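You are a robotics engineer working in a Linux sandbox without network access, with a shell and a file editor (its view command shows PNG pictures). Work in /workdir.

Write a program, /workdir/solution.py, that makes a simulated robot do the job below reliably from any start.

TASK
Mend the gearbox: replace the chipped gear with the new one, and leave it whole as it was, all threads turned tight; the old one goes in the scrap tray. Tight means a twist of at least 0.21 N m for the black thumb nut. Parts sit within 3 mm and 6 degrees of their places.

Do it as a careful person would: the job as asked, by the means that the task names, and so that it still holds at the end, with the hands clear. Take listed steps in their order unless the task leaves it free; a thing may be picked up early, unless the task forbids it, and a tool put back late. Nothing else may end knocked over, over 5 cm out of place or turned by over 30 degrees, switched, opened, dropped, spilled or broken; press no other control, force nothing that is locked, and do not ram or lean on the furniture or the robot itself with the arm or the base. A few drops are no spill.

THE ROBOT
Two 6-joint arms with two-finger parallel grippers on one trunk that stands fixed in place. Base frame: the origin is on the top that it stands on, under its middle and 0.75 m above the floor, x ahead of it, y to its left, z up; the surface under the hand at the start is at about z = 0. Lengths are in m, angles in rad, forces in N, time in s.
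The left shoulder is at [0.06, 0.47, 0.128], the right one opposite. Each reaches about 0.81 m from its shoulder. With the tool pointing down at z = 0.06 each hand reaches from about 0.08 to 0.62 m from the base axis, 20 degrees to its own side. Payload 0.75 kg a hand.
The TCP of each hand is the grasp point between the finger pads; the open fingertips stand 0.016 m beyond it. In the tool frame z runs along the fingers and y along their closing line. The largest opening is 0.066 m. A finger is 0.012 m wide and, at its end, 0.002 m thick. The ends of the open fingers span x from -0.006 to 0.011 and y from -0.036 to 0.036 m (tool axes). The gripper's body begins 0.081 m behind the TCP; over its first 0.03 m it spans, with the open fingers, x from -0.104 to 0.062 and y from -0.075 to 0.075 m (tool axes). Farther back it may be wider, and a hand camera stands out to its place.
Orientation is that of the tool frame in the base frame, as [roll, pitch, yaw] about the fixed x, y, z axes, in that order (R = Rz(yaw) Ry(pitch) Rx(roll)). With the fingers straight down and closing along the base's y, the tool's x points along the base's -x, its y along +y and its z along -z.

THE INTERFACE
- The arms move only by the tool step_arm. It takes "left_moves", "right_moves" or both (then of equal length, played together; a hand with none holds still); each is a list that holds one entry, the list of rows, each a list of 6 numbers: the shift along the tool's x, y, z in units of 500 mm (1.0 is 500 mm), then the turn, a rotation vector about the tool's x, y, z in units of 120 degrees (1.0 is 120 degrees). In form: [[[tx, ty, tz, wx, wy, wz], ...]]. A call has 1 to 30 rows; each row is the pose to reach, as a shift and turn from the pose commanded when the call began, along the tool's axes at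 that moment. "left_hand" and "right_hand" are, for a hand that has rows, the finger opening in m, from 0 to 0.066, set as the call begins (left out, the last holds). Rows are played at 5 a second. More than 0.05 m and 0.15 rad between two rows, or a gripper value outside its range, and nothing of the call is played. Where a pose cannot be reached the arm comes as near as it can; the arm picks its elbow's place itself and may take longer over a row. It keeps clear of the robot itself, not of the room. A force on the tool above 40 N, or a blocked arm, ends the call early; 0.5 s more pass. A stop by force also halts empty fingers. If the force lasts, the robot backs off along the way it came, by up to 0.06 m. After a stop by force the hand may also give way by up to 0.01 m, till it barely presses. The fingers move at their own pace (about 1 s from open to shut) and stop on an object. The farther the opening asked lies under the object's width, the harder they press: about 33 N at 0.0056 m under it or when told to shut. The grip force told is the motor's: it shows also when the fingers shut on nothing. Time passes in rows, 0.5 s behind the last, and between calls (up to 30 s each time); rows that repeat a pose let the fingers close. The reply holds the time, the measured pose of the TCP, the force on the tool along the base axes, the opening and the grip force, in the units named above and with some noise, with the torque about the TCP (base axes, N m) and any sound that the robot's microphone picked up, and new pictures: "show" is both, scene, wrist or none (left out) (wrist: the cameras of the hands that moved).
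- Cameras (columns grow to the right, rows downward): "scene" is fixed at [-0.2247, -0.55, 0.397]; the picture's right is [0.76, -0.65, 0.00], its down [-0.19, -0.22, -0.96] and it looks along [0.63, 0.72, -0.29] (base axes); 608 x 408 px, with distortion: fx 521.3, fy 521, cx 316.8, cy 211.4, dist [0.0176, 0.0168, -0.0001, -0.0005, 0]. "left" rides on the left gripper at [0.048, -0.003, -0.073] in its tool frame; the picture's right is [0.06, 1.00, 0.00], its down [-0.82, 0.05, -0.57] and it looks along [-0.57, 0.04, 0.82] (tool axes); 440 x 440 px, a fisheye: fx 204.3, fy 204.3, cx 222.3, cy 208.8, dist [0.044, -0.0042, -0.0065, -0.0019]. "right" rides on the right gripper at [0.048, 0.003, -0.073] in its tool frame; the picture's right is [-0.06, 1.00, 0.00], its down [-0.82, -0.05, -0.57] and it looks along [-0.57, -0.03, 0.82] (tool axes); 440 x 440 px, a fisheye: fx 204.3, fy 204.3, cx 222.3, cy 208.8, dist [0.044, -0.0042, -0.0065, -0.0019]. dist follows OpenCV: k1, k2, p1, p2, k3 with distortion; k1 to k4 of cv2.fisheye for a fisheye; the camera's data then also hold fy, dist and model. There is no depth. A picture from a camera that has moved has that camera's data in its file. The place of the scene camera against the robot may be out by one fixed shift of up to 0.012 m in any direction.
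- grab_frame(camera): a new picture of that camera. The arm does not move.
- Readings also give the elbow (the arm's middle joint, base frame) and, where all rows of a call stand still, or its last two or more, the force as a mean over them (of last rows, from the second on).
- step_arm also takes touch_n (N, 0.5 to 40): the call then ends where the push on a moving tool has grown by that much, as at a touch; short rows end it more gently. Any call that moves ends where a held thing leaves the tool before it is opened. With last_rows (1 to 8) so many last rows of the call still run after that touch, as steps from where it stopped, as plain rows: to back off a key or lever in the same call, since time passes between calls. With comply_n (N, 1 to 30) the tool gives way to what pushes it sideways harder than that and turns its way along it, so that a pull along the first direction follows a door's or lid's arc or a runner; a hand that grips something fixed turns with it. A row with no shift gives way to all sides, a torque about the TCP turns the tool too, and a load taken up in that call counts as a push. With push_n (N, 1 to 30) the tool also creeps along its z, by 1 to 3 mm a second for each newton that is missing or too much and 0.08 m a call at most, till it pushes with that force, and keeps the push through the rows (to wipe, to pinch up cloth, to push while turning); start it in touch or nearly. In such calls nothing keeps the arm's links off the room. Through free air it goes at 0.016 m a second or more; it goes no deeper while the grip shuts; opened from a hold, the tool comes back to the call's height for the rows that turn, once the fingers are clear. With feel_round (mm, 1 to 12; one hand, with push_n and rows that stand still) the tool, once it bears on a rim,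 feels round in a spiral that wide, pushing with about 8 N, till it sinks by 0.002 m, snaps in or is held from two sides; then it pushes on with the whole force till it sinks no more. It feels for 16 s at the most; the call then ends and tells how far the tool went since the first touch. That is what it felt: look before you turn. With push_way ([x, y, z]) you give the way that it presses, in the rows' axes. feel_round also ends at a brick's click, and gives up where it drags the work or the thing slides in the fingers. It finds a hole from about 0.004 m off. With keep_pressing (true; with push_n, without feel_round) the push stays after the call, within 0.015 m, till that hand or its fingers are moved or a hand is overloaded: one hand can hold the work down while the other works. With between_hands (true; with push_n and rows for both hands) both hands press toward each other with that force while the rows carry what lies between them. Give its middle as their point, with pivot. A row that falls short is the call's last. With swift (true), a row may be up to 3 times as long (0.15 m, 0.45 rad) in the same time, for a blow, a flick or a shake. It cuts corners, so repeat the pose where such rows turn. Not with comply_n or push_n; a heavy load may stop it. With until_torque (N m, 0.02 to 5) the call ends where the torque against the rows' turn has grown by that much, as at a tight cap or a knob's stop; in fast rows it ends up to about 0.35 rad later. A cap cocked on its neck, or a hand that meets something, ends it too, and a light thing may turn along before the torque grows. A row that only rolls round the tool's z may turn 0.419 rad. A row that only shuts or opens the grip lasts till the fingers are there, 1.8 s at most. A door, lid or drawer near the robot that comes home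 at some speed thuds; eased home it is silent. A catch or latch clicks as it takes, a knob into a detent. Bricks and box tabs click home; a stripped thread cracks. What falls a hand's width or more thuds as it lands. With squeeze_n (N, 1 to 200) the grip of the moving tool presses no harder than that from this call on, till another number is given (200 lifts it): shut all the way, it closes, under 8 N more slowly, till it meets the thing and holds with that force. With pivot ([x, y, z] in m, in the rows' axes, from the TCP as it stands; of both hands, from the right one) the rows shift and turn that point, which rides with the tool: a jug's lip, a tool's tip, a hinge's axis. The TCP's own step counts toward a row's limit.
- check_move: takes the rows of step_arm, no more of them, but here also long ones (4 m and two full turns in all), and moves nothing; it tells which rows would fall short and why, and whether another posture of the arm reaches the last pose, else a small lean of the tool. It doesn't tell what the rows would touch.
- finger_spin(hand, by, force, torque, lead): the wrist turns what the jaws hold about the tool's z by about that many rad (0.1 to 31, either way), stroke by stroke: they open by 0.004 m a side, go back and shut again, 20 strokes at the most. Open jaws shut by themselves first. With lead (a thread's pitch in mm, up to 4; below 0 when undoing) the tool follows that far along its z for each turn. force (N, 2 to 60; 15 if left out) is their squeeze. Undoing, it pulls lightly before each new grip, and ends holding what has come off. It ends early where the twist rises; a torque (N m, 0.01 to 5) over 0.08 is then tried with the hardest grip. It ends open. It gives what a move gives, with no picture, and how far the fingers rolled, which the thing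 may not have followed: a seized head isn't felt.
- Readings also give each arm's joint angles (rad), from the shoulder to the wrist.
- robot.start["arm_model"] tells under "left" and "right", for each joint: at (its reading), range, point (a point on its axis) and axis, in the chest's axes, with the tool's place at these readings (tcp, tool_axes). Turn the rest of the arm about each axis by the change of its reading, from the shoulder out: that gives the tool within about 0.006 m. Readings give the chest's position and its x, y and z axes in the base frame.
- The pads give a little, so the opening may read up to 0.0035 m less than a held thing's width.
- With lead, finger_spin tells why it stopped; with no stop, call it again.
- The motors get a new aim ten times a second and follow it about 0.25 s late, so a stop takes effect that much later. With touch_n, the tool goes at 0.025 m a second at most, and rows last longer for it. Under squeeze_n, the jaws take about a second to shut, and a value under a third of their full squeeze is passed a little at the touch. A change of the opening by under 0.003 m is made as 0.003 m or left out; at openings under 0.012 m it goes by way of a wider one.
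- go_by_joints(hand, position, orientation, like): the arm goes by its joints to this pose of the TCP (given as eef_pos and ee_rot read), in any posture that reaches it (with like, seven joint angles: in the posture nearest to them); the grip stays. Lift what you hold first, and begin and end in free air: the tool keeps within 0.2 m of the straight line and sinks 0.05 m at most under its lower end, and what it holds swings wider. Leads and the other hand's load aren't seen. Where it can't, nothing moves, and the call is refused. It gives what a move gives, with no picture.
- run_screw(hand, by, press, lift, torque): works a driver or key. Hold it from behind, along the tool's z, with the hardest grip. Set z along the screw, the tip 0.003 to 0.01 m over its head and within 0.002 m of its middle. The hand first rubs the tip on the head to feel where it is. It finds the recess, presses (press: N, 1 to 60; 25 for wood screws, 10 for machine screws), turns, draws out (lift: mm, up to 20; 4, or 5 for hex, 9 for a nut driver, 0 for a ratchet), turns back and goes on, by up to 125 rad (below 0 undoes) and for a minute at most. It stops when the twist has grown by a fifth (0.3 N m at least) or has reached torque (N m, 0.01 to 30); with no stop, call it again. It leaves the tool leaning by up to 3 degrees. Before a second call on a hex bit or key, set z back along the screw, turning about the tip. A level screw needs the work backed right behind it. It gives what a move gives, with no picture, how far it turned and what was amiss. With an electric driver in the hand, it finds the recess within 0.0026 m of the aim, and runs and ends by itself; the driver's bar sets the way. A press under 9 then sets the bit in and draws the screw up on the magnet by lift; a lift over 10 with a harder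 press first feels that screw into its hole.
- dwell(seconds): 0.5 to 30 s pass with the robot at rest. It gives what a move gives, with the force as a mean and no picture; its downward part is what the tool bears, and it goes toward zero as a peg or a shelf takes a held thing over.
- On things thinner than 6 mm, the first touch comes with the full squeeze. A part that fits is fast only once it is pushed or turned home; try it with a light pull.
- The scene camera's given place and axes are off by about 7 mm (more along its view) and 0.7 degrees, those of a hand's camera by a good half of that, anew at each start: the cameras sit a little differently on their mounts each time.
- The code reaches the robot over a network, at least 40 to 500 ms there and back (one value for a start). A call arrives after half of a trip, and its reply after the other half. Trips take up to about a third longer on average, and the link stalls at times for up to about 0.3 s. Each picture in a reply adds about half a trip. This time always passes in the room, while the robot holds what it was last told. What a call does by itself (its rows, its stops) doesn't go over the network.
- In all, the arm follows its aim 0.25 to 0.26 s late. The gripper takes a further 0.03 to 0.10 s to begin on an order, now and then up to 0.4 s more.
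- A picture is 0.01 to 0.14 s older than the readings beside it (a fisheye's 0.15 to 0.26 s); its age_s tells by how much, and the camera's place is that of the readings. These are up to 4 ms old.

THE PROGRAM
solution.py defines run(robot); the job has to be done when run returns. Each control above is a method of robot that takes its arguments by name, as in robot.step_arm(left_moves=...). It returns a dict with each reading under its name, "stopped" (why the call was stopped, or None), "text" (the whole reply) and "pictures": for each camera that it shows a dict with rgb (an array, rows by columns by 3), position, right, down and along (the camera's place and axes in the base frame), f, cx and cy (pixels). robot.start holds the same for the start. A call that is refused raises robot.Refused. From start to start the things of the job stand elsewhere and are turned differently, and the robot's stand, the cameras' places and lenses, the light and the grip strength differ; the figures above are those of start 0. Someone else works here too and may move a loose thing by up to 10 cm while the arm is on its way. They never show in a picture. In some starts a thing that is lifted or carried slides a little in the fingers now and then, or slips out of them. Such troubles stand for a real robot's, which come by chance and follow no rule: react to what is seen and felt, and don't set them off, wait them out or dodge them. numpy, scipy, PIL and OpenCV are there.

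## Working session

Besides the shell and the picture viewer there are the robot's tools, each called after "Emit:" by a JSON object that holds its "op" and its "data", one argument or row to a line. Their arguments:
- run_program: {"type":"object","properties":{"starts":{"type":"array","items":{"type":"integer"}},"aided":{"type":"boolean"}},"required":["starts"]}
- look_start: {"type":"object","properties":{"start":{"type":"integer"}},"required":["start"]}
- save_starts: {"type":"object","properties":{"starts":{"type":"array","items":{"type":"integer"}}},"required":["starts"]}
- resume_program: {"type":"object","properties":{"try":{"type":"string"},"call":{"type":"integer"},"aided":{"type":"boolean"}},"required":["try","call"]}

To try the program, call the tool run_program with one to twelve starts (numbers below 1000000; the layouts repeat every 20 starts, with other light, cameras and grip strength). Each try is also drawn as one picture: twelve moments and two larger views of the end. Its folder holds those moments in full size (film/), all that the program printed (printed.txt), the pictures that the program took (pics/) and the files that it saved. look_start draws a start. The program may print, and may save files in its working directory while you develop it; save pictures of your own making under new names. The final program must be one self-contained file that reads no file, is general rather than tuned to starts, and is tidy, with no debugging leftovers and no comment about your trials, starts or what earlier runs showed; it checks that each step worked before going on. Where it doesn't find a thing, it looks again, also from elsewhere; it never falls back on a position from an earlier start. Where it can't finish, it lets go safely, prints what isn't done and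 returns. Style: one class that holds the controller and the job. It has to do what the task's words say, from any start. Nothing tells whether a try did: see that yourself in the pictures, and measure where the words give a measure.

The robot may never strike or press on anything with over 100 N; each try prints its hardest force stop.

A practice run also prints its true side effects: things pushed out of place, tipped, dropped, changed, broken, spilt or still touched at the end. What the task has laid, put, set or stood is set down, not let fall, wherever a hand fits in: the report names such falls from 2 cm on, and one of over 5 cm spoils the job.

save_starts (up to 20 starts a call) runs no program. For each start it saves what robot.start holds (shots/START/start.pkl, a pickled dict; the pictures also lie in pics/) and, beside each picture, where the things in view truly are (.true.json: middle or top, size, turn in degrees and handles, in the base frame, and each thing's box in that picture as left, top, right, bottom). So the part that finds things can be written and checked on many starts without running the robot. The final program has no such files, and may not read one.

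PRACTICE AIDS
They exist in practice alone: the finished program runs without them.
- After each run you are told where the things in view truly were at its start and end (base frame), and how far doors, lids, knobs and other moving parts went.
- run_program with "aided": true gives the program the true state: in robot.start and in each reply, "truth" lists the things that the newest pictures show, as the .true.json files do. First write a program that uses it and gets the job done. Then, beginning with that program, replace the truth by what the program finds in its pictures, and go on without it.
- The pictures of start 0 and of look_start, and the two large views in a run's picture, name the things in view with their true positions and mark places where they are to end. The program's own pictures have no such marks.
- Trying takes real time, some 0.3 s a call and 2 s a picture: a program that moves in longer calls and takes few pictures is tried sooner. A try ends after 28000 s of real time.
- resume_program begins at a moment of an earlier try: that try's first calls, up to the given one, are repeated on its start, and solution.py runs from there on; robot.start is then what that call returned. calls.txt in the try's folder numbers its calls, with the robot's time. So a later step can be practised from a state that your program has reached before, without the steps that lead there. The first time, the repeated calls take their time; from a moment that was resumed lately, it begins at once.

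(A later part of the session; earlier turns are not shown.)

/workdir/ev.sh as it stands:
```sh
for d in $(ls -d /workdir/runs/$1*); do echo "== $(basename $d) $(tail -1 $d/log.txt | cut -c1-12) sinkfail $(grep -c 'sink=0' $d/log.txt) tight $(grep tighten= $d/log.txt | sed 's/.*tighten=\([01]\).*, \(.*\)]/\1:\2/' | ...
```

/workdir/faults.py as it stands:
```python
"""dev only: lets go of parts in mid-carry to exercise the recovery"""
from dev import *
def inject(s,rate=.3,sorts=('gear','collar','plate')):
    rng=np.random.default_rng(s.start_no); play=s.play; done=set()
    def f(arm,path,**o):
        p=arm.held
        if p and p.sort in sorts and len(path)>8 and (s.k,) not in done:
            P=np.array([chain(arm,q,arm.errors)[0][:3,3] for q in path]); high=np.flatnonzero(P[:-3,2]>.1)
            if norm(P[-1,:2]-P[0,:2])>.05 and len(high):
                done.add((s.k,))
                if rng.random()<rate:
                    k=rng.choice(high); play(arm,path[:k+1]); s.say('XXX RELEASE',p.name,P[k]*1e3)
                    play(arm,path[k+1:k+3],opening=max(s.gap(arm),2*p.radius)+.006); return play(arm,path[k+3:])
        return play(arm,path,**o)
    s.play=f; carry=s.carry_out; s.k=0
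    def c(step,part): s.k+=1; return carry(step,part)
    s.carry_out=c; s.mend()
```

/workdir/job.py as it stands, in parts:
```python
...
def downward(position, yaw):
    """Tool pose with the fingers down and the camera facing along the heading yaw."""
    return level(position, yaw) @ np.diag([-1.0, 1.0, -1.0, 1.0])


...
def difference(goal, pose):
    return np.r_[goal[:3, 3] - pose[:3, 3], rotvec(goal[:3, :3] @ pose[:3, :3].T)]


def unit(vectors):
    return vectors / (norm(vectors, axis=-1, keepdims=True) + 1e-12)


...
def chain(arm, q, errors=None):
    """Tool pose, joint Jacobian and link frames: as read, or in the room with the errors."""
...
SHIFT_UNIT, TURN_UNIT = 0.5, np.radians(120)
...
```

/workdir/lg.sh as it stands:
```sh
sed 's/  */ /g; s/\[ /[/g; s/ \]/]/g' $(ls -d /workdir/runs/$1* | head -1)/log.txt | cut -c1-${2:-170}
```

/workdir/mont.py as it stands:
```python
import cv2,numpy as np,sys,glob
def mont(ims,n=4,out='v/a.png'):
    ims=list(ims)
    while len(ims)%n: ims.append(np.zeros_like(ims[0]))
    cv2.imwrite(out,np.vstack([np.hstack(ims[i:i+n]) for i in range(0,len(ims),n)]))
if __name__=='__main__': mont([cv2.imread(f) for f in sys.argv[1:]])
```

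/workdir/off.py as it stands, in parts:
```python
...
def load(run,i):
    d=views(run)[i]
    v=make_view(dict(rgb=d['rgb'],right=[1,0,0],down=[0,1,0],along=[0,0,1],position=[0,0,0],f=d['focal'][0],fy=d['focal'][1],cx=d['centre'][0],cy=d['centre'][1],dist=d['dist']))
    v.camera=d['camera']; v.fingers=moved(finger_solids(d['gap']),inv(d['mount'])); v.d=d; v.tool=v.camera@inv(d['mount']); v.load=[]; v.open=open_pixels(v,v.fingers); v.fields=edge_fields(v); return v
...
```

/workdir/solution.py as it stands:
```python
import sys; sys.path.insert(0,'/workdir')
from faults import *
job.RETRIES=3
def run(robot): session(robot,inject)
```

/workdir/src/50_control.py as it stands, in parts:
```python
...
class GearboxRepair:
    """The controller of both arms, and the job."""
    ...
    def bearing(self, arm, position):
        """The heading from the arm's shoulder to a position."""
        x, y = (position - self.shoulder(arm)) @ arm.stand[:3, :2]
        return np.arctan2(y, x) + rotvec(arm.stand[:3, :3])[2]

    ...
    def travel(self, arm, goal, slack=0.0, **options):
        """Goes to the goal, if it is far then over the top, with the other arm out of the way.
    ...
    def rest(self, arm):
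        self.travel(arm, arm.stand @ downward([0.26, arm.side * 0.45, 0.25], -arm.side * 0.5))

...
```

```bash
cd /workdir && cp job_v2.py solution.py; ./ev.sh 021 120 | grep -v "thud\|left the tool" | sed 's/ lean.*//; s/step_arm stopped in row//; s/the force on the tool passed its limit//'
```

```text
== 021_start500 450 852 ===  sinkfail 2 tight 
426 812 XXX lower_onto: the right twenty-two-tooth gear is not where it was tip [-267.1 -0.6 42.2]
434 829 XXX recover: the left arm is held up on its way tip [-324.7 -20.2 151.7]
441 838 XXX recover: the left arm is held up on its way tip [-318.6 -34.5 159. ]
448 846 XXX recover: the left arm is held up on its way tip [-316.3 -34.2 155. ]
== 021_start501 776 1723 === sinkfail 1 tight 1:0.41 1:0.48 1:0.46 1:0.5 
364 803 XXX RELEASE chipped gear [1.6 -22.7 170. ]
365 805 XXX scrap: the chipped gear slipped out of the fingers tip [-8.6 -34.2 156.5]
409 905 XXX RELEASE new gear [12.4 4.7 170. ]
410 906 XXX put_on: the new gear slipped out of the fingers tip [1.7 -18.9 153.8]
593 1306 XXX RELEASE end plate [-159.4 29.9 168.6]
594 1308 XXX put_on: the end plate slipped out of the fingers tip [-114.7 22.1 149.5]
== 021_start503 389 819 ===  sinkfail 0 tight 
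250 494 XXX RELEASE bronze collar [-4.8 22.4 170. ]
251 495 XXX take_off: the bronze collar slipped out of the fingers tip [-5.8 36.6 155.5]
264 515 XXX lower_onto: the bronze collar is not where it was tip [-110.5 -69.9 58.5]
360 746 XXX recover: the right arm is held up on its way tip [26.7 -163. 119.7]
385 809 XXX lower_onto: the right arm is held up on its way tip [12.2 -172.6 120.9]
== 021_start506 788 1507 === sinkfail 1 tight 1:0.46 1:0.48 1:0.41 1:0.48 
426 812 XXX RELEASE new gear [50.9 -17.1 170. ]
427 813 XXX put_on: the new gear slipped out of the fingers tip [26. -21.6 158.4]
611 1148 XXX put_on: the fingers missed the end plate tip [-158.3 68.8 3.4]
== 021_start509 397 820 ===  sinkfail 0 tight 
337 674 XXX RELEASE right twenty-two-tooth gear [13.2 99.1 170. ]
338 675 XXX take_off: the right twenty-two-tooth gear slipped out of the fingers tip [16.8 126.4 156. ]
364 726 XXX RELEASE chipped gear [0.2 -18.7 165.1]
365 727 XXX scrap: the chipped gear slipped out of the fingers tip [0.9 -19.7 154.4]
375 756 XXX lower_onto: the chipped gear is not where it was tip [-0.2 -18.7 153.4]
385 784 XXX lower_onto: the chipped gear is not where it was tip [0.7 -20. 146.4]
395 814 XXX lower_onto: the chipped gear is not where it was tip [1.7 -18.4 157.3]
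== 021_start511 796 1637 === sinkfail 4 tight 1:0.4 1:0.46 1:0.4 1:0.45 
263 553 XXX RELEASE hub gear [-50. 168.4 170. ]
264 554 XXX take_off: the hub gear slipped out of the fingers tip [-56.6 189.1 155.1]
328 683 XXX RELEASE right twenty-two-tooth gear [74.4 417.4 163.8]
329 684 XXX take_off: the right twenty-two-tooth gear slipped out of the fingers tip [75.7 416. 113.5]
370 762 XXX RELEASE chipped gear [-45.9 -84.9 163.1]
371 763 XXX scrap: the chipped gear slipped out of the fingers tip [-64.6 -110.8 150.6]
394 826 XXX lower_onto: the chipped gear is not where it was tip [-122.8 -139.2 40.1]
412 861 XXX lower_onto: the fingers do not get down round the chipped gear tip [-126.9 -134.9 8.9]
570 1182 XXX RELEASE hub gear [-0.1 19.3 163.4]
571 1183 XXX put_on: the hub gear slipped out of the fingers tip [1.5 20.4 134.4]
== 021_start513 773 1871 === sinkfail 2 tight 1:0.43 1:0.44 1:0.5 1:0.45 
238 599 XXX RELEASE bronze collar [-10.7 76.9 170. ]
239 600 XXX take_off: the bronze collar slipped out of the fingers tip [-12.6 92.2 154.9]
278 690 XXX RELEASE nineteen-tooth gear [-136.5 61.3 170. ]
279 692 XXX take_off: the nineteen-tooth gear slipped out of the fingers tip [-174.5 85.7 155.1]
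351 858 XXX RELEASE right twenty-two-tooth gear [-230.8 25.8 170. ]
352 859 XXX take_off: the right twenty-two-tooth gear slipped out of the fingers tip [-251.5 30.3 155.2]
464 1137 XXX RELEASE left twenty-two-tooth gear [-70.2 136.1 170. ]
465 1138 XXX put_on: the left twenty-two-tooth gear slipped out of the fingers tip [-46.4 96.1 154.8]
590 1424 XXX RELEASE end plate [-161.7 60.7 161.1]
591 1425 XXX put_on: the end plate slipped out of the fingers tip [-161.3 60.9 155.5]
== 021_start516 862 1605 === sinkfail 2 tight 1:0.45 1:0.4 1:0.41 1:0.47 
217 439 XXX RELEASE end plate [-159.9 68.3 170. ]
218 440 XXX take_off: the end plate slipped out of the fingers tip [-160.2 69.1 148.6]
236 477 XXX RELEASE bronze collar [-17. 131.4 170. ]
237 478 XXX take_off: the bronze collar slipped out of the fingers tip [-18.2 146.9 154.6]
 !! 254  3 (left hand):  at 54 N 
 !! 255  6 (left hand):  at 44 N 
 !! 256  5 (left hand):  at 44 N 
256 504 XXX lower_onto: the fingers do not get down round the bronze collar tip [-24.9 125.1 34.2]
 !! 274  5 (left hand):  at 46 N 
 !! 283  3 (left hand):  at 40 N 
288 546 XXX lower_onto: the fingers do not get down round the bronze collar tip [-19.7 130.1 19.8]
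 !! 305  3 (left hand):  at 51 N 
 !! 311  1 (left hand):  at 48 N 
 !! 317  1 (left hand):  at 50 N 
388 710 XXX take_off: the left twenty-two-tooth gear slipped out of the fingers tip [-0.6 19.4 136.8]
403 741 XXX RELEASE left twenty-two-tooth gear [-118.9 21.2 170. ]
404 742 XXX take_off: the left twenty-two-tooth gear slipped out of the fingers tip [-165.1 23. 155.1]
 !! 540  7 (left hand):  at 45 N 
 !! 542  6 (left hand):  at 50 N 
544 1014 XXX lower_onto: the fingers do not get down round the left twenty-two-tooth gear tip [-123.6 47. 20.3]
610 1134 XXX RELEASE hub gear [-221. 119.6 161.2]
611 1135 XXX put_on: the hub gear slipped out of the fingers tip [-221.5 119.2 155.4]
654 1205 XXX RELEASE bronze collar [-63.6 188. 126.5]
655 1206 XXX put_on: the bronze collar slipped out of the fingers tip [-63.6 187.7 146.3]
 !! 695  5 (left hand): it sank and bears again, or is held from two sides
```

View /workdir/runs/021_start509/film.png

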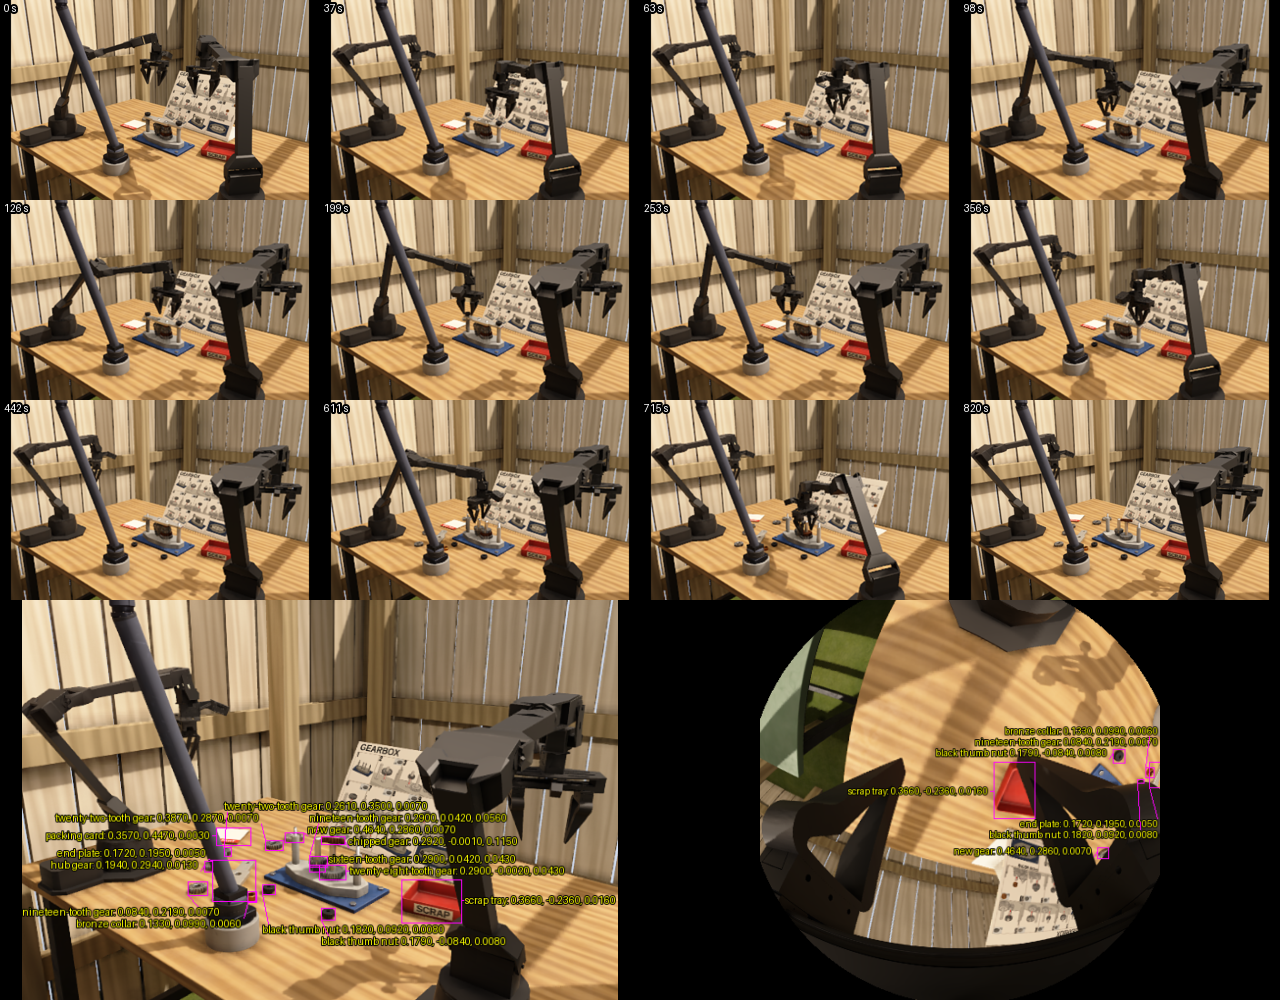

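```bash
cd /workdir && f(){ ./lg.sh 021_start$1 135 | awk -v a=$2 -v b=$3 '$1>=a && $1<=b' | grep -v sight | sed 's/ yaw [-0-9.]*//g; s/ d \[[^]]*\]//'; }; f 506 600 620 | head -8; echo; f 511 371 412 | grep -v " 0\.[0-3][0-9] at .*err \[-\?[0-9]\{2,\}" | cut -c1-120 | tail -22; echo; f 516 240 256 | tail -5;  f 516 530 544 | tail -5
```

```text
603 1134 match 103 bronze colla 0.68 at [-0.4 -21.6 89.5] tilt [-0.1 0.1] err [-0.4 0.4 0.5] tilt 0
603 1134 === MARK put_on end plate
606 1141 match 104 end plate 0.92 at [-157.2 71. -0.2] tilt [-0. -0.] err [-0.2 -1. -0.2] tilt 0
606 1141 match 104 end plate 0.92 at [-157.2 71. -0.2] tilt [0.1 -0.1] err [-0.2 -1. -0.2] tilt 0
610 1147 lower_onto tip [-158.3 68.7 3.5] lean [-0.2 0.2] gap 62.7 0.0 F [-0.1, 0.0, 2.1] [-0.2, -0.13, -0.01]
611 1148 XXX put_on: the fingers missed the end plate tip [-158.3 68.8 3.4] lean [-0.2 0.3] gap 29.6 33.0 F [0.7, -2.0, 4.5]
616 1160 match 105 end plate 0.92 at [-185.4 20.2 -0.8] tilt [-2.1 -0.1] err [-0.6 -0.8 -0.8] tilt 0
616 1160 match 105 end plate 0.31 at [-53.1 -10.8 13.6] tilt [3.7 0.1] err [132.2 -31.8 13.6] tilt 0

371 763 XXX scrap: the chipped gear slipped out of the fingers tip [-64.6 -110.8 150.6] lean [0.3 -0.2] gap 60.3 0.0 F [
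375 770 match 70 chipped gear 0.38 at [-125.7 -137.2 -2.] tilt [-0.7 -2.4] 
379 785 match 71 chipped gear 0.45 at [-125.5 -137.2 -1.4] tilt [-0. 0.1] 
379 785 match 71 chipped gear 0.46 at [-125.6 -136.9 -2.] tilt [-0.4 -0.] 
382 789 match 72 chipped gear 0.40 at [-125.9 -136.8 -1.4] tilt [-0. 0.] 
382 789 match 72 chipped gear 0.42 at [-125.8 -136.6 -2.5] tilt [-1.2 0.2] 
386 801 match 73 chipped gear 0.40 at [-125.7 -137.3 -1.4] tilt [0.1 0.] 
386 801 match 73 chipped gear 0.41 at [-125.7 -137.5 -2.1] tilt [0.8 0.5] 
390 814 match 74 chipped gear 0.41 at [-126.1 -137. -0.9] tilt [-0. -0.] 
390 814 match 74 chipped gear 0.42 at [-126. -136.2 -2.6] tilt [-0.8 -1.1] 
394 826 match 75 chipped gear 0.40 at [-125.8 -137.2 -1.4] tilt [0.1 -0.] 
394 826 match 75 chipped gear 0.41 at [-125.8 -137.3 -2.2] tilt [1.3 -0.3] 
394 826 XXX lower_onto: the chipped gear is not where it was tip [-122.8 -139.2 40.1] lean [-0.1 -0.] gap 66.0 0.1 F [0.
402 847 match 77 chipped gear 0.38 at [-126.5 -137.2 -0.9] tilt [-0. -0.] 
402 847 match 77 chipped gear 0.38 at [-126.9 -136.8 -1.8] tilt [0.3 -0.2] 
405 851 match 78 chipped gear 0.42 at [-125.8 -137.1 -1.2] tilt [-0. 0.] 
405 851 match 78 chipped gear 0.43 at [-125.9 -136.6 -2.3] tilt [-0.2 -0.7] 
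412 861 XXX lower_onto: the fingers do not get down round the chipped gear tip [-126.9 -134.9 8.9] lean [0. -0.2] gap 66

244 489 match 48 bronze colla 0.76 at [-21.4 130.2 10.4] tilt [-0. -0.] err [-0.4 0.2 0.4] tilt 0
244 489 match 48 bronze colla 0.76 at [-21.5 130.1 11.2] tilt [-0.4 0.6] err [-0.6 0.2 1.2] tilt 0
247 491 match 49 bronze colla 0.75 at [-21.6 130.2 10.6] tilt [-0. 0.] err [-0.6 0.2 0.6] tilt 0
247 491 match 49 bronze colla 0.75 at [-21.6 130.2 11.7] tilt [-1.5 0.7] err [-0.8 0.2 1.7] tilt 0
256 504 XXX lower_onto: the fingers do not get down round the bronze collar tip [-24.9 125.1 34.2] lean [0.4 -0.7] gap 41.8 0
534 996 match 96 right twenty 0.56 at [-0.1 -22.7 62.4] tilt [-0.1 0.1] err [-0.1 -0.7 -0.2] tilt 0
534 996 === MARK put_on left twenty-two-tooth gear
537 1003 match 97 left twenty- 0.51 at [-125.6 53.1 0.5] tilt [0.1 -0.] err [0.4 -1.9 -5.1] tilt 16
537 1003 match 97 left twenty- 0.67 at [-128.4 55.2 5.6] tilt [13.2 -7.7] err [-1. -0.7 -0.2] tilt 16
544 1014 XXX lower_onto: the fingers do not get down round the left twenty-two-tooth gear tip [-123.6 47. 20.3] lean [-12.3 6.2]
```

```bash
cd /workdir; python calls.py 021_start511 406 412; python calls.py 021_start516 248 256;  python calls.py 021_start516 538 544; python - <<'E'
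from off import *
ims=[]
for run,i in (('021_start511',78),('021_start516',49),('021_start516',97),('021_start509',-1),('021_start500',-1),('021_start500',-2)):
    v=load(run,i); ims.append(cv2.resize(v.rgb[20:320,50:390,::-1].astype(np.uint8),None,fx=1.2,fy=1.2))
mont(ims,3)
E
```

```text
406 4 [ 7.2 1. 25.2 -11.1 9.9 1.2] {'right_hand': 0.066} -> [-130.2 -136.2 24.2] dq F [-0.6, 2.2, 4.1] -0.02 66.0
407 4 [-0.4 -0.3 13.1 2.6 -2.6 4.8] -> [-130. -134.7 12.4] dq [ 0 22 6 0 -28 0] F [-0.2, 2.0, 4.0] -0.06 66.0
408 3 [0.3 0.8 7.7 2.1 -3.6 0.1] -> [-129.5 -134.9 12.2] dq [-1 0 1 0 0 -1] F [-0.3, 2.2, 3.6] -0.06 66.0
409 1 [-1.1 1.8 1.5 2.3 -2.4 -3.2] -> [-129.3 -134. 11.6] dq [0 1 1 -1 -7 4] F [0.4, 4.4, 3.8] 0.04 66.0
410 3 [0.6 1.4 7.1 -0.9 0.3 -9.7] -> [-129.3 -134.5 11.1] dq [0 0 2 0 -1 0] F [-0.2, 3.4, 3.5] 0.05 66.0
411 1 [0.2 0.8 0.7 -0.6 0.7 -3.1] -> [-129.4 -135.1 10.7] dq [0 0 2 1 0 0] F [0.8, 3.5, 3.5] 0.03 66.0
412 3 [-0.2 0.6 6. 1.5 -1.9 -4.1] -> [-129.4 -135.3 10.2] dq [0 1 0 -1 0 1] F [0.6, 2.6, 2.7] -0.01 66.0
248 16 [7.6 -0.8 97.6 -4.6 12.6 6.7] {'left_hand': 0.041999999999999996} -> [-22.4 127. 44.5] dq F [-11.7, 7.1, 21.2] -0.31 41.0
249 1 [-1.9 2.6 -0. -12.9 -9.8 -13.9] -> [-21.9 127.7 44.4] dq [2 0 0 -9 0 7] F [-14.2, 4.7, 25.1] -0.5 41.4
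250 1 [-1.7 2. -0. -9.9 -8.7 -14.2] -> [-21.6 128. 44.3] dq [ 7 -2 3 -16 -5 22] F [-15.9, 5.7, 26.5] -0.56 41.4
251 1 [-1.5 1.7 -0. -8.4 -7.7 -9.2] -> [-21.5 128.5 44.1] dq [ 5 -2 3 -12 -3 13] F [-17.7, 4.8, 27.0] -0.65 41.4
252 1 [-1.5 1.2 -0. -6.1 -7.7 -7.7] -> [-21.1 128.6 44.1] dq [0 0 0 -2 -1 3] F [-21.9, 5.9, 28.0] -0.72 41.4
253 1 [-1.3 1.1 -0. -5.6 -6.6 -7. ] -> [-21. 128.6 44.2] dq [ 5 0 0 -10 0 12] F [-24.0, 5.6, 29.0] -0.79 41.4
254 6 [-0.4 1.3 22.7 30.7 27. -2.7] -> [-20.7 128.2 44.3] dq [0 -2 3 0 -7 -2] F [-1.3, 1.6, -0.3] -0.04 41.8
255 6 [3.1 3.7 29.6 19.5 50.1 -9.4] -> [-23.9 126. 36.7] dq [-14 14 11 48 -21 -72] F [0.5, -1.4, 2.0] 0.01 41.8
256 5 [ 0.1 7.1 21.8 -13.7 29. -46.7] -> [-24.9 125.3 34.5] dq [1 3 5 4 -9 -6] F [0.5, -0.3, 1.7] 0.0 41.8
538 4 [5.3 -0.1 25.5 14. 23.6 -4.3] {'left_hand': 0.064} -> [-119.9 49.7 29.8] dq F [-1.6, 1.9, 13.4] 0.11 66.1
539 4 [1.2 -2. 15.2 -8.3 7.7 11.8] -> [-119.3 46.8 25.9] dq [ 6 -3 15 -2 -39 16] F [-3.7, 5.3, 27.1] 0.68 66.1
540 7 [4.5 0.9 18.2 -7.5 35. 18.4] -> [-119.1 46. 22.6] dq [ 5 -2 13 -5 -27 5] F [-0.4, -0.9, 1.2] 0.02 66.1
541 3 [4. 2.2 12.6 -6.1 63.4 16.8] -> [-120.1 47.5 24.8] dq [-2 3 -10 3 25 -4] F [-8.9, 14.2, 14.2] 0.54 66.1
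542 6 [7. 0.4 20.3 -6.8 40.1 20.4] -> [-119.7 46. 23.5] dq [ 2 -1 5 -1 -16 7] F [-0.2, 0.0, 1.1] 0.01 66.1
543 3 [5.2 3.2 14.8 -8.6 62.6 20.2] -> [-122.7 49.1 22.7] dq [ 0 6 -1 4 19 -25] F [-11.3, 11.9, 14.1] 0.22 66.1
544 5 [1.8 1.8 15.5 -3.8 21.5 -2. ] -> [-123.7 46.9 20.4] dq [ 5 2 4 2 -16 12] F [-13.7, 13.2, 30.5] 0.44 66.1
```

View /workdir/v/a.png

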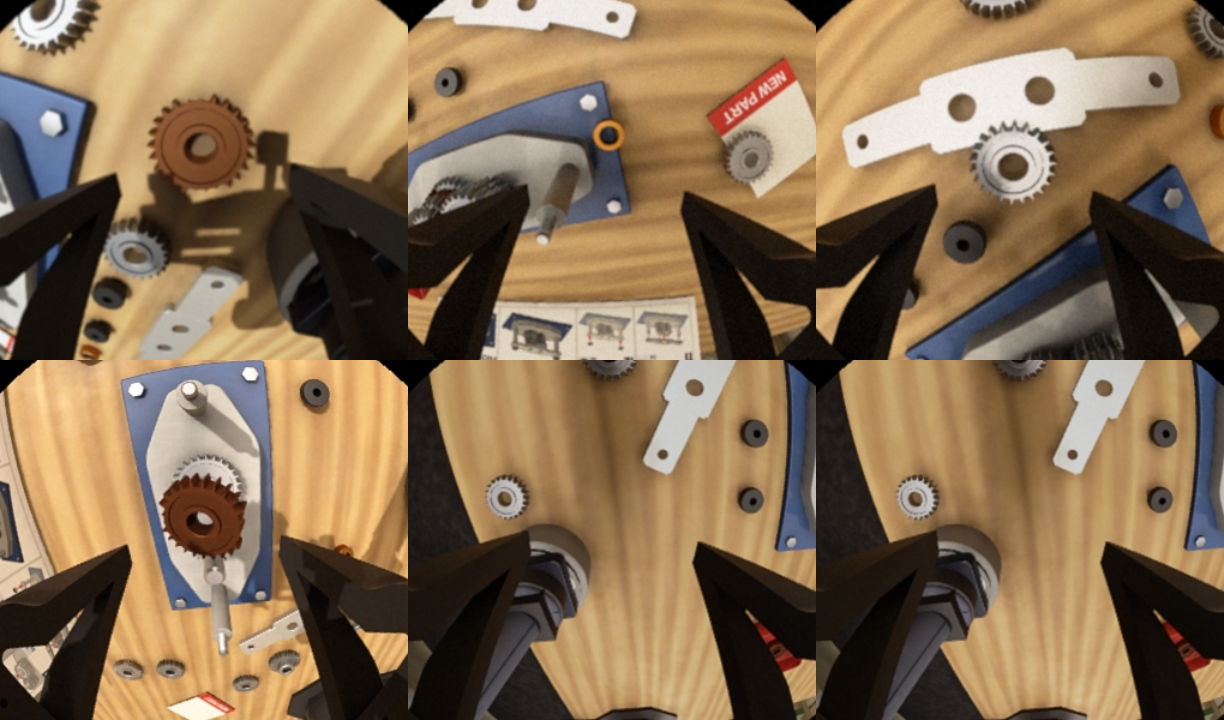

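```bash
cd /workdir && cat > txt.py <<'E'
import pickle,sys
L=pickle.load(open(f'/workdir/runs/{sys.argv[1]}/log.pkl','rb'))
for i in range(int(sys.argv[2]),int(sys.argv[3])+1):
    n,k,r=L[i-1]
    if n=='step_arm': h='left' if 'left_moves' in k else 'right'; print(i,r['stopped'],r[h+'_eef_pos'],r[h+'_ee_rot'],[l[-170:] for l in r['text'].split('\n') if not l.startswith(('left_','right_','chest','clock','left joints','right joints'))])
E
python txt.py 021_start511 406 412; python txt.py 021_start500 429 434;  python txt.py 021_start503 358 360; python - <<'E'
import pickle,glob,collections,re
C=collections.Counter()
for f in glob.glob('/workdir/runs/0[12][1567]_*/log.pkl'):
    for n,k,r in pickle.load(open(f,'rb')):
        for l in r['text'].split('\n'):
            if not l.startswith(('left_','right_','chest','clock','left joints','right joints')): C[re.sub(r'(rows? )?[-0-9.]+(, )?','',l)[:150]]+=1
for k,v in C.most_common(22): print(v,k)
E
```

```text
406 None [0.1038, -0.0014, 0.0354] [-3.081, 0.014, -0.972] []
407 None [0.1043, 0.0001, 0.0239] [-3.081, 0.014, -0.971] []
408 None [0.1044, -0.0002, 0.0235] [-3.082, 0.014, -0.97] ["right hand out of reach, approached as far as the arm can: row 2 (row 2: the arm would meet the robot's body; short by 0.005 m and 0.0 rad)"]
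409 None [0.1046, 0.0003, 0.0225] [-3.079, 0.016, -0.974] []
410 None [0.1047, -0.0, 0.0221] [-3.079, 0.016, -0.974] ["right hand out of reach, approached as far as the arm can: row 2 (row 2: the arm would meet the robot's body; short by 0.005 m and 0.0 rad)"]
411 None [0.1046, -0.0004, 0.0217] [-3.081, 0.016, -0.976] []
412 None [0.1046, -0.0007, 0.0213] [-3.081, 0.014, -0.976] ["right hand out of reach, approached as far as the arm can: row 2 (row 2: the arm would meet the robot's body; short by 0.004 m and 0.0 rad)"]
429 None [0.0692, 0.1197, 0.1743] [-3.124, 0.008, 1.623] []
432 None [0.0158, 0.1008, 0.1708] [-3.128, 0.003, 1.183] ["left hand out of reach, approached as far as the arm can: row 7 (row 7: the arm would meet the robot's body; short by 0.013 m and 0.105 rad)"]
433 None [0.0154, 0.1006, 0.1718] [-3.126, 0.003, 1.183] ["left hand out of reach, approached as far as the arm can: row 1 (row 1: the arm would meet the robot's body; short by 0.004 m and 0.017 rad)"]
434 None [0.0153, 0.1004, 0.1719] [-3.126, 0.003, 1.183] ["left hand out of reach, approached as far as the arm can: row 1 (row 1: the arm would meet the robot's body; short by 0.006 m and 0.017 rad)"]
358 None [0.37, -0.0435, 0.1281] [-2.927, -0.096, 3.02] []
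359 None [0.3677, -0.043, 0.139] [-2.951, -0.091, 3.025] []
360 None [0.3688, -0.0416, 0.1392] [-2.953, -0.091, 3.023] []
4110 taken
1485 stops so far: the hardest at  N
629 head pan, tilt: []
70 stopped in  (left hand): the force on the tool passed its limit at  N (the readings are from after the stop); the commanded pose is now the measured o
53 stopped in  (left hand): the torque grew by the amount asked; the commanded pose is now the measured one
18 heard: thud
17 stopped in  (left hand): the held thing left the tool; the commanded pose is now the measured one
13 stopped in  (right hand): the torque grew by the amount asked; the commanded pose is now the measured one
9 left hand out of reach, approached as far as the arm can:  (: the arm would meet the robot's body; short by  m and  rad)
7 the left tool went since the first touch: []
7 stopped in  (left hand): it sank and bears again, or is held from two sides; the commanded pose is now the measured one
3 right hand out of reach, approached as far as the arm can:  (: the arm would meet the robot's body; short by  m and  rad)
1 the right tool went since the first touch: []
1 stopped in  (right hand): it sank and bears again, or is held from two sides; the commanded pose is now the measured one
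1 heard: thud, thud, thud
1 right hand out of reach, approached as far as the arm can:  (: the arm is stretched; short by  m and  rad)
```

```bash
cd /workdir && cat > solution.py <<'E'
import sys; sys.path.insert(0,'/workdir')
from dev import *
def run(robot):
    s=GearboxRepair(robot); arm=s.arms['left']; s.rest(s.arms['right']); s.active=arm; s.travel(arm,downward([.22,.22,.17],-1.2)); R=[]
    o=inv(chain(arm,arm.q+arm.wind)[0])
    for r in (.07,.09,.11,.13,.15):
      for a in (-30,0,45,90,125):
        p=r*np.array([np.cos(np.radians(a)),np.sin(np.radians(a))])
        for h in (-100,-75,-50,-25,0,25,50,75,100):
            y=s.bearing(arm,np.r_[p,0])+np.radians(h); out=[]
            for z in (.17,.02):
                far=p+unit(p)*.12
                rows=[difference(o@g,np.eye(4))/np.repeat([SHIFT_UNIT,TURN_UNIT],3) for g in (downward([.2,.2,.17],y),downward([*far,z],y),downward([*p,z],y))]
                out.append(robot.check_move(left_moves=[np.array(rows).tolist()])['text'])
            R.append((r,a,h,y,out))
    pickle.dump(R,open('probe.pkl','wb'))
E
```

```text
(no output)
```

Emit:
{"op": "run_program", "data": {
  "starts": [0],
  "aided": true
}}

```text
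start 0: the program ran to its end; ended at 204 s after 453 calls; force stops 0; side effects: none; picture: runs/022_start0/film.png
truly, at the start (base frame, m): twenty-eight-tooth gear middle [0.34, 0.098, 0.043], turned 96.0 degrees; sixteen-tooth gear middle [0.34, 0.142, 0.043], turned -90.0 degrees; new gear middle [0.405, 0.36, 0.011], turned 18.0 degrees; nineteen-tooth gear middle [0.34, 0.142, 0.056], turned -90.0 degrees; twenty-two-tooth gear middle [0.34, 0.098, 0.069], turned 98.0 degrees; twenty-two-tooth gear middle [0.34, 0.142, 0.069], turned -90.0 degrees; nineteen-tooth gear middle [0.34, 0.098, 0.082], turned 99.0 degrees; hub gear middle [0.34, 0.142, 0.088], turned -90.0 degrees; bronze collar middle [0.34, 0.098, 0.095], turned -90.0 degrees; end plate middle [0.34, 0.12, 0.106], turned -90.0 degrees; black thumb nut middle [0.34, 0.212, 0.118], turned -90.0 degrees; black thumb nut middle [0.34, 0.028, 0.118], turned -90.0 degrees; chipped gear middle [0.34, 0.098, 0.056], turned 97.0 degrees; scrap tray top [0.326, -0.2, 0.004], turned -76.0 degrees; scrap tray middle [0.326, -0.2, 0.016], turned -76.0 degrees; packing card middle [0.389, 0.421, 0.003], turned -50.0 degrees
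truly, at the end (base frame, m): twenty-eight-tooth gear middle [0.34, 0.098, 0.043], turned 96.0 degrees; sixteen-tooth gear middle [0.34, 0.142, 0.043], turned -90.0 degrees; new gear middle [0.405, 0.36, 0.011], turned 18.0 degrees; nineteen-tooth gear middle [0.34, 0.142, 0.056], turned -90.0 degrees; twenty-two-tooth gear middle [0.34, 0.098, 0.069], turned 98.0 degrees; twenty-two-tooth gear middle [0.34, 0.142, 0.069], turned -90.0 degrees; nineteen-tooth gear middle [0.34, 0.098, 0.082], turned 99.0 degrees; hub gear middle [0.34, 0.142, 0.088], turned -90.0 degrees; bronze collar middle [0.34, 0.098, 0.095], turned -90.0 degrees; end plate middle [0.34, 0.12, 0.106], turned -90.0 degrees; black thumb nut middle [0.34, 0.212, 0.118], turned -90.0 degrees; black thumb nut middle [0.34, 0.028, 0.118], turned -90.0 degrees; chipped gear middle [0.34, 0.098, 0.056], turned 97.0 degrees; scrap tray top [0.326, -0.2, 0.004], turned -76.0 degrees; packing card middle [0.389, 0.421, 0.003], turned -50.0 degrees; scrap tray middle [0.326, -0.2, 0.016], turned -76.0 degrees
```

```bash
cd /workdir && cp job_v2.py solution.py; python - <<'E'
import pickle,glob,itertools
R=pickle.load(open(glob.glob('runs/022*/probe.pkl')[0],'rb'))
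print(R[0][4][0][:500]); print(R[-12][4][1][:300])
for (r,a),g in itertools.groupby(R,lambda x:x[:2]):
    g=list(g); print(r,a,'bearing %.0f'%(g[4][3]*57.3),*(''.join('B' if "robot's body" in x[4][k] else 'x' if 'short by' in x[4][k] else '.' for x in g) for k in (0,1)))
E
```

```text
left hand would fall short: row 2, 3 (row 2: the arm is stretched; short by 0.022 m and 0.0 rad; no clear posture reaches the last pose from here; it does with the tool turned by [-0.157, 0.209, 0.0] rad about the base axes)
every row is in reach
0.07 -30 bearing -90 xxxxxxxxx BBBBBBB.B
0.07 0 bearing -89 ......... BBBBBBB..
0.07 45 bearing -91 .BB...... BBBBBBBBB
0.07 90 bearing -99 B.BB..BB. BBBBBBBBB
0.07 125 bearing -104 BBBBBBBBB BBBBBBBBB
0.09 -30 bearing -88 xxxxxxxxx B.BBB....
0.09 0 bearing -86 ......... BB.BBB...
0.09 45 bearing -89 ......... BBB.BBBB.
0.09 90 bearing -99 ...B..... BBBBBBBBB
0.09 125 bearing -106 BBBBBB.BB .BBBBBB.B
0.11 -30 bearing -86 xxxxxxxxx xxxxxxxxx
0.11 0 bearing -84 ......... B........
0.11 45 bearing -87 ......... ..B......
0.11 90 bearing -99 ...B..... ....BB...
0.11 125 bearing -108 .BB.BB..B .....BB..
0.13 -30 bearing -84 xxxxxxxxx xxxxxxxxx
0.13 0 bearing -82 ......... .........
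0.13 45 bearing -85 ......... .........
0.13 90 bearing -100 ......... ....B....
0.13 125 bearing -110 .....BB.. ......B..
0.15 -30 bearing -83 xxxxxxxxx xxxxxxxxx
0.15 0 bearing -79 ......... .........
0.15 45 bearing -83 ......... .........
0.15 90 bearing -101 ......... .........
0.15 125 bearing -113 .....B... .........
```

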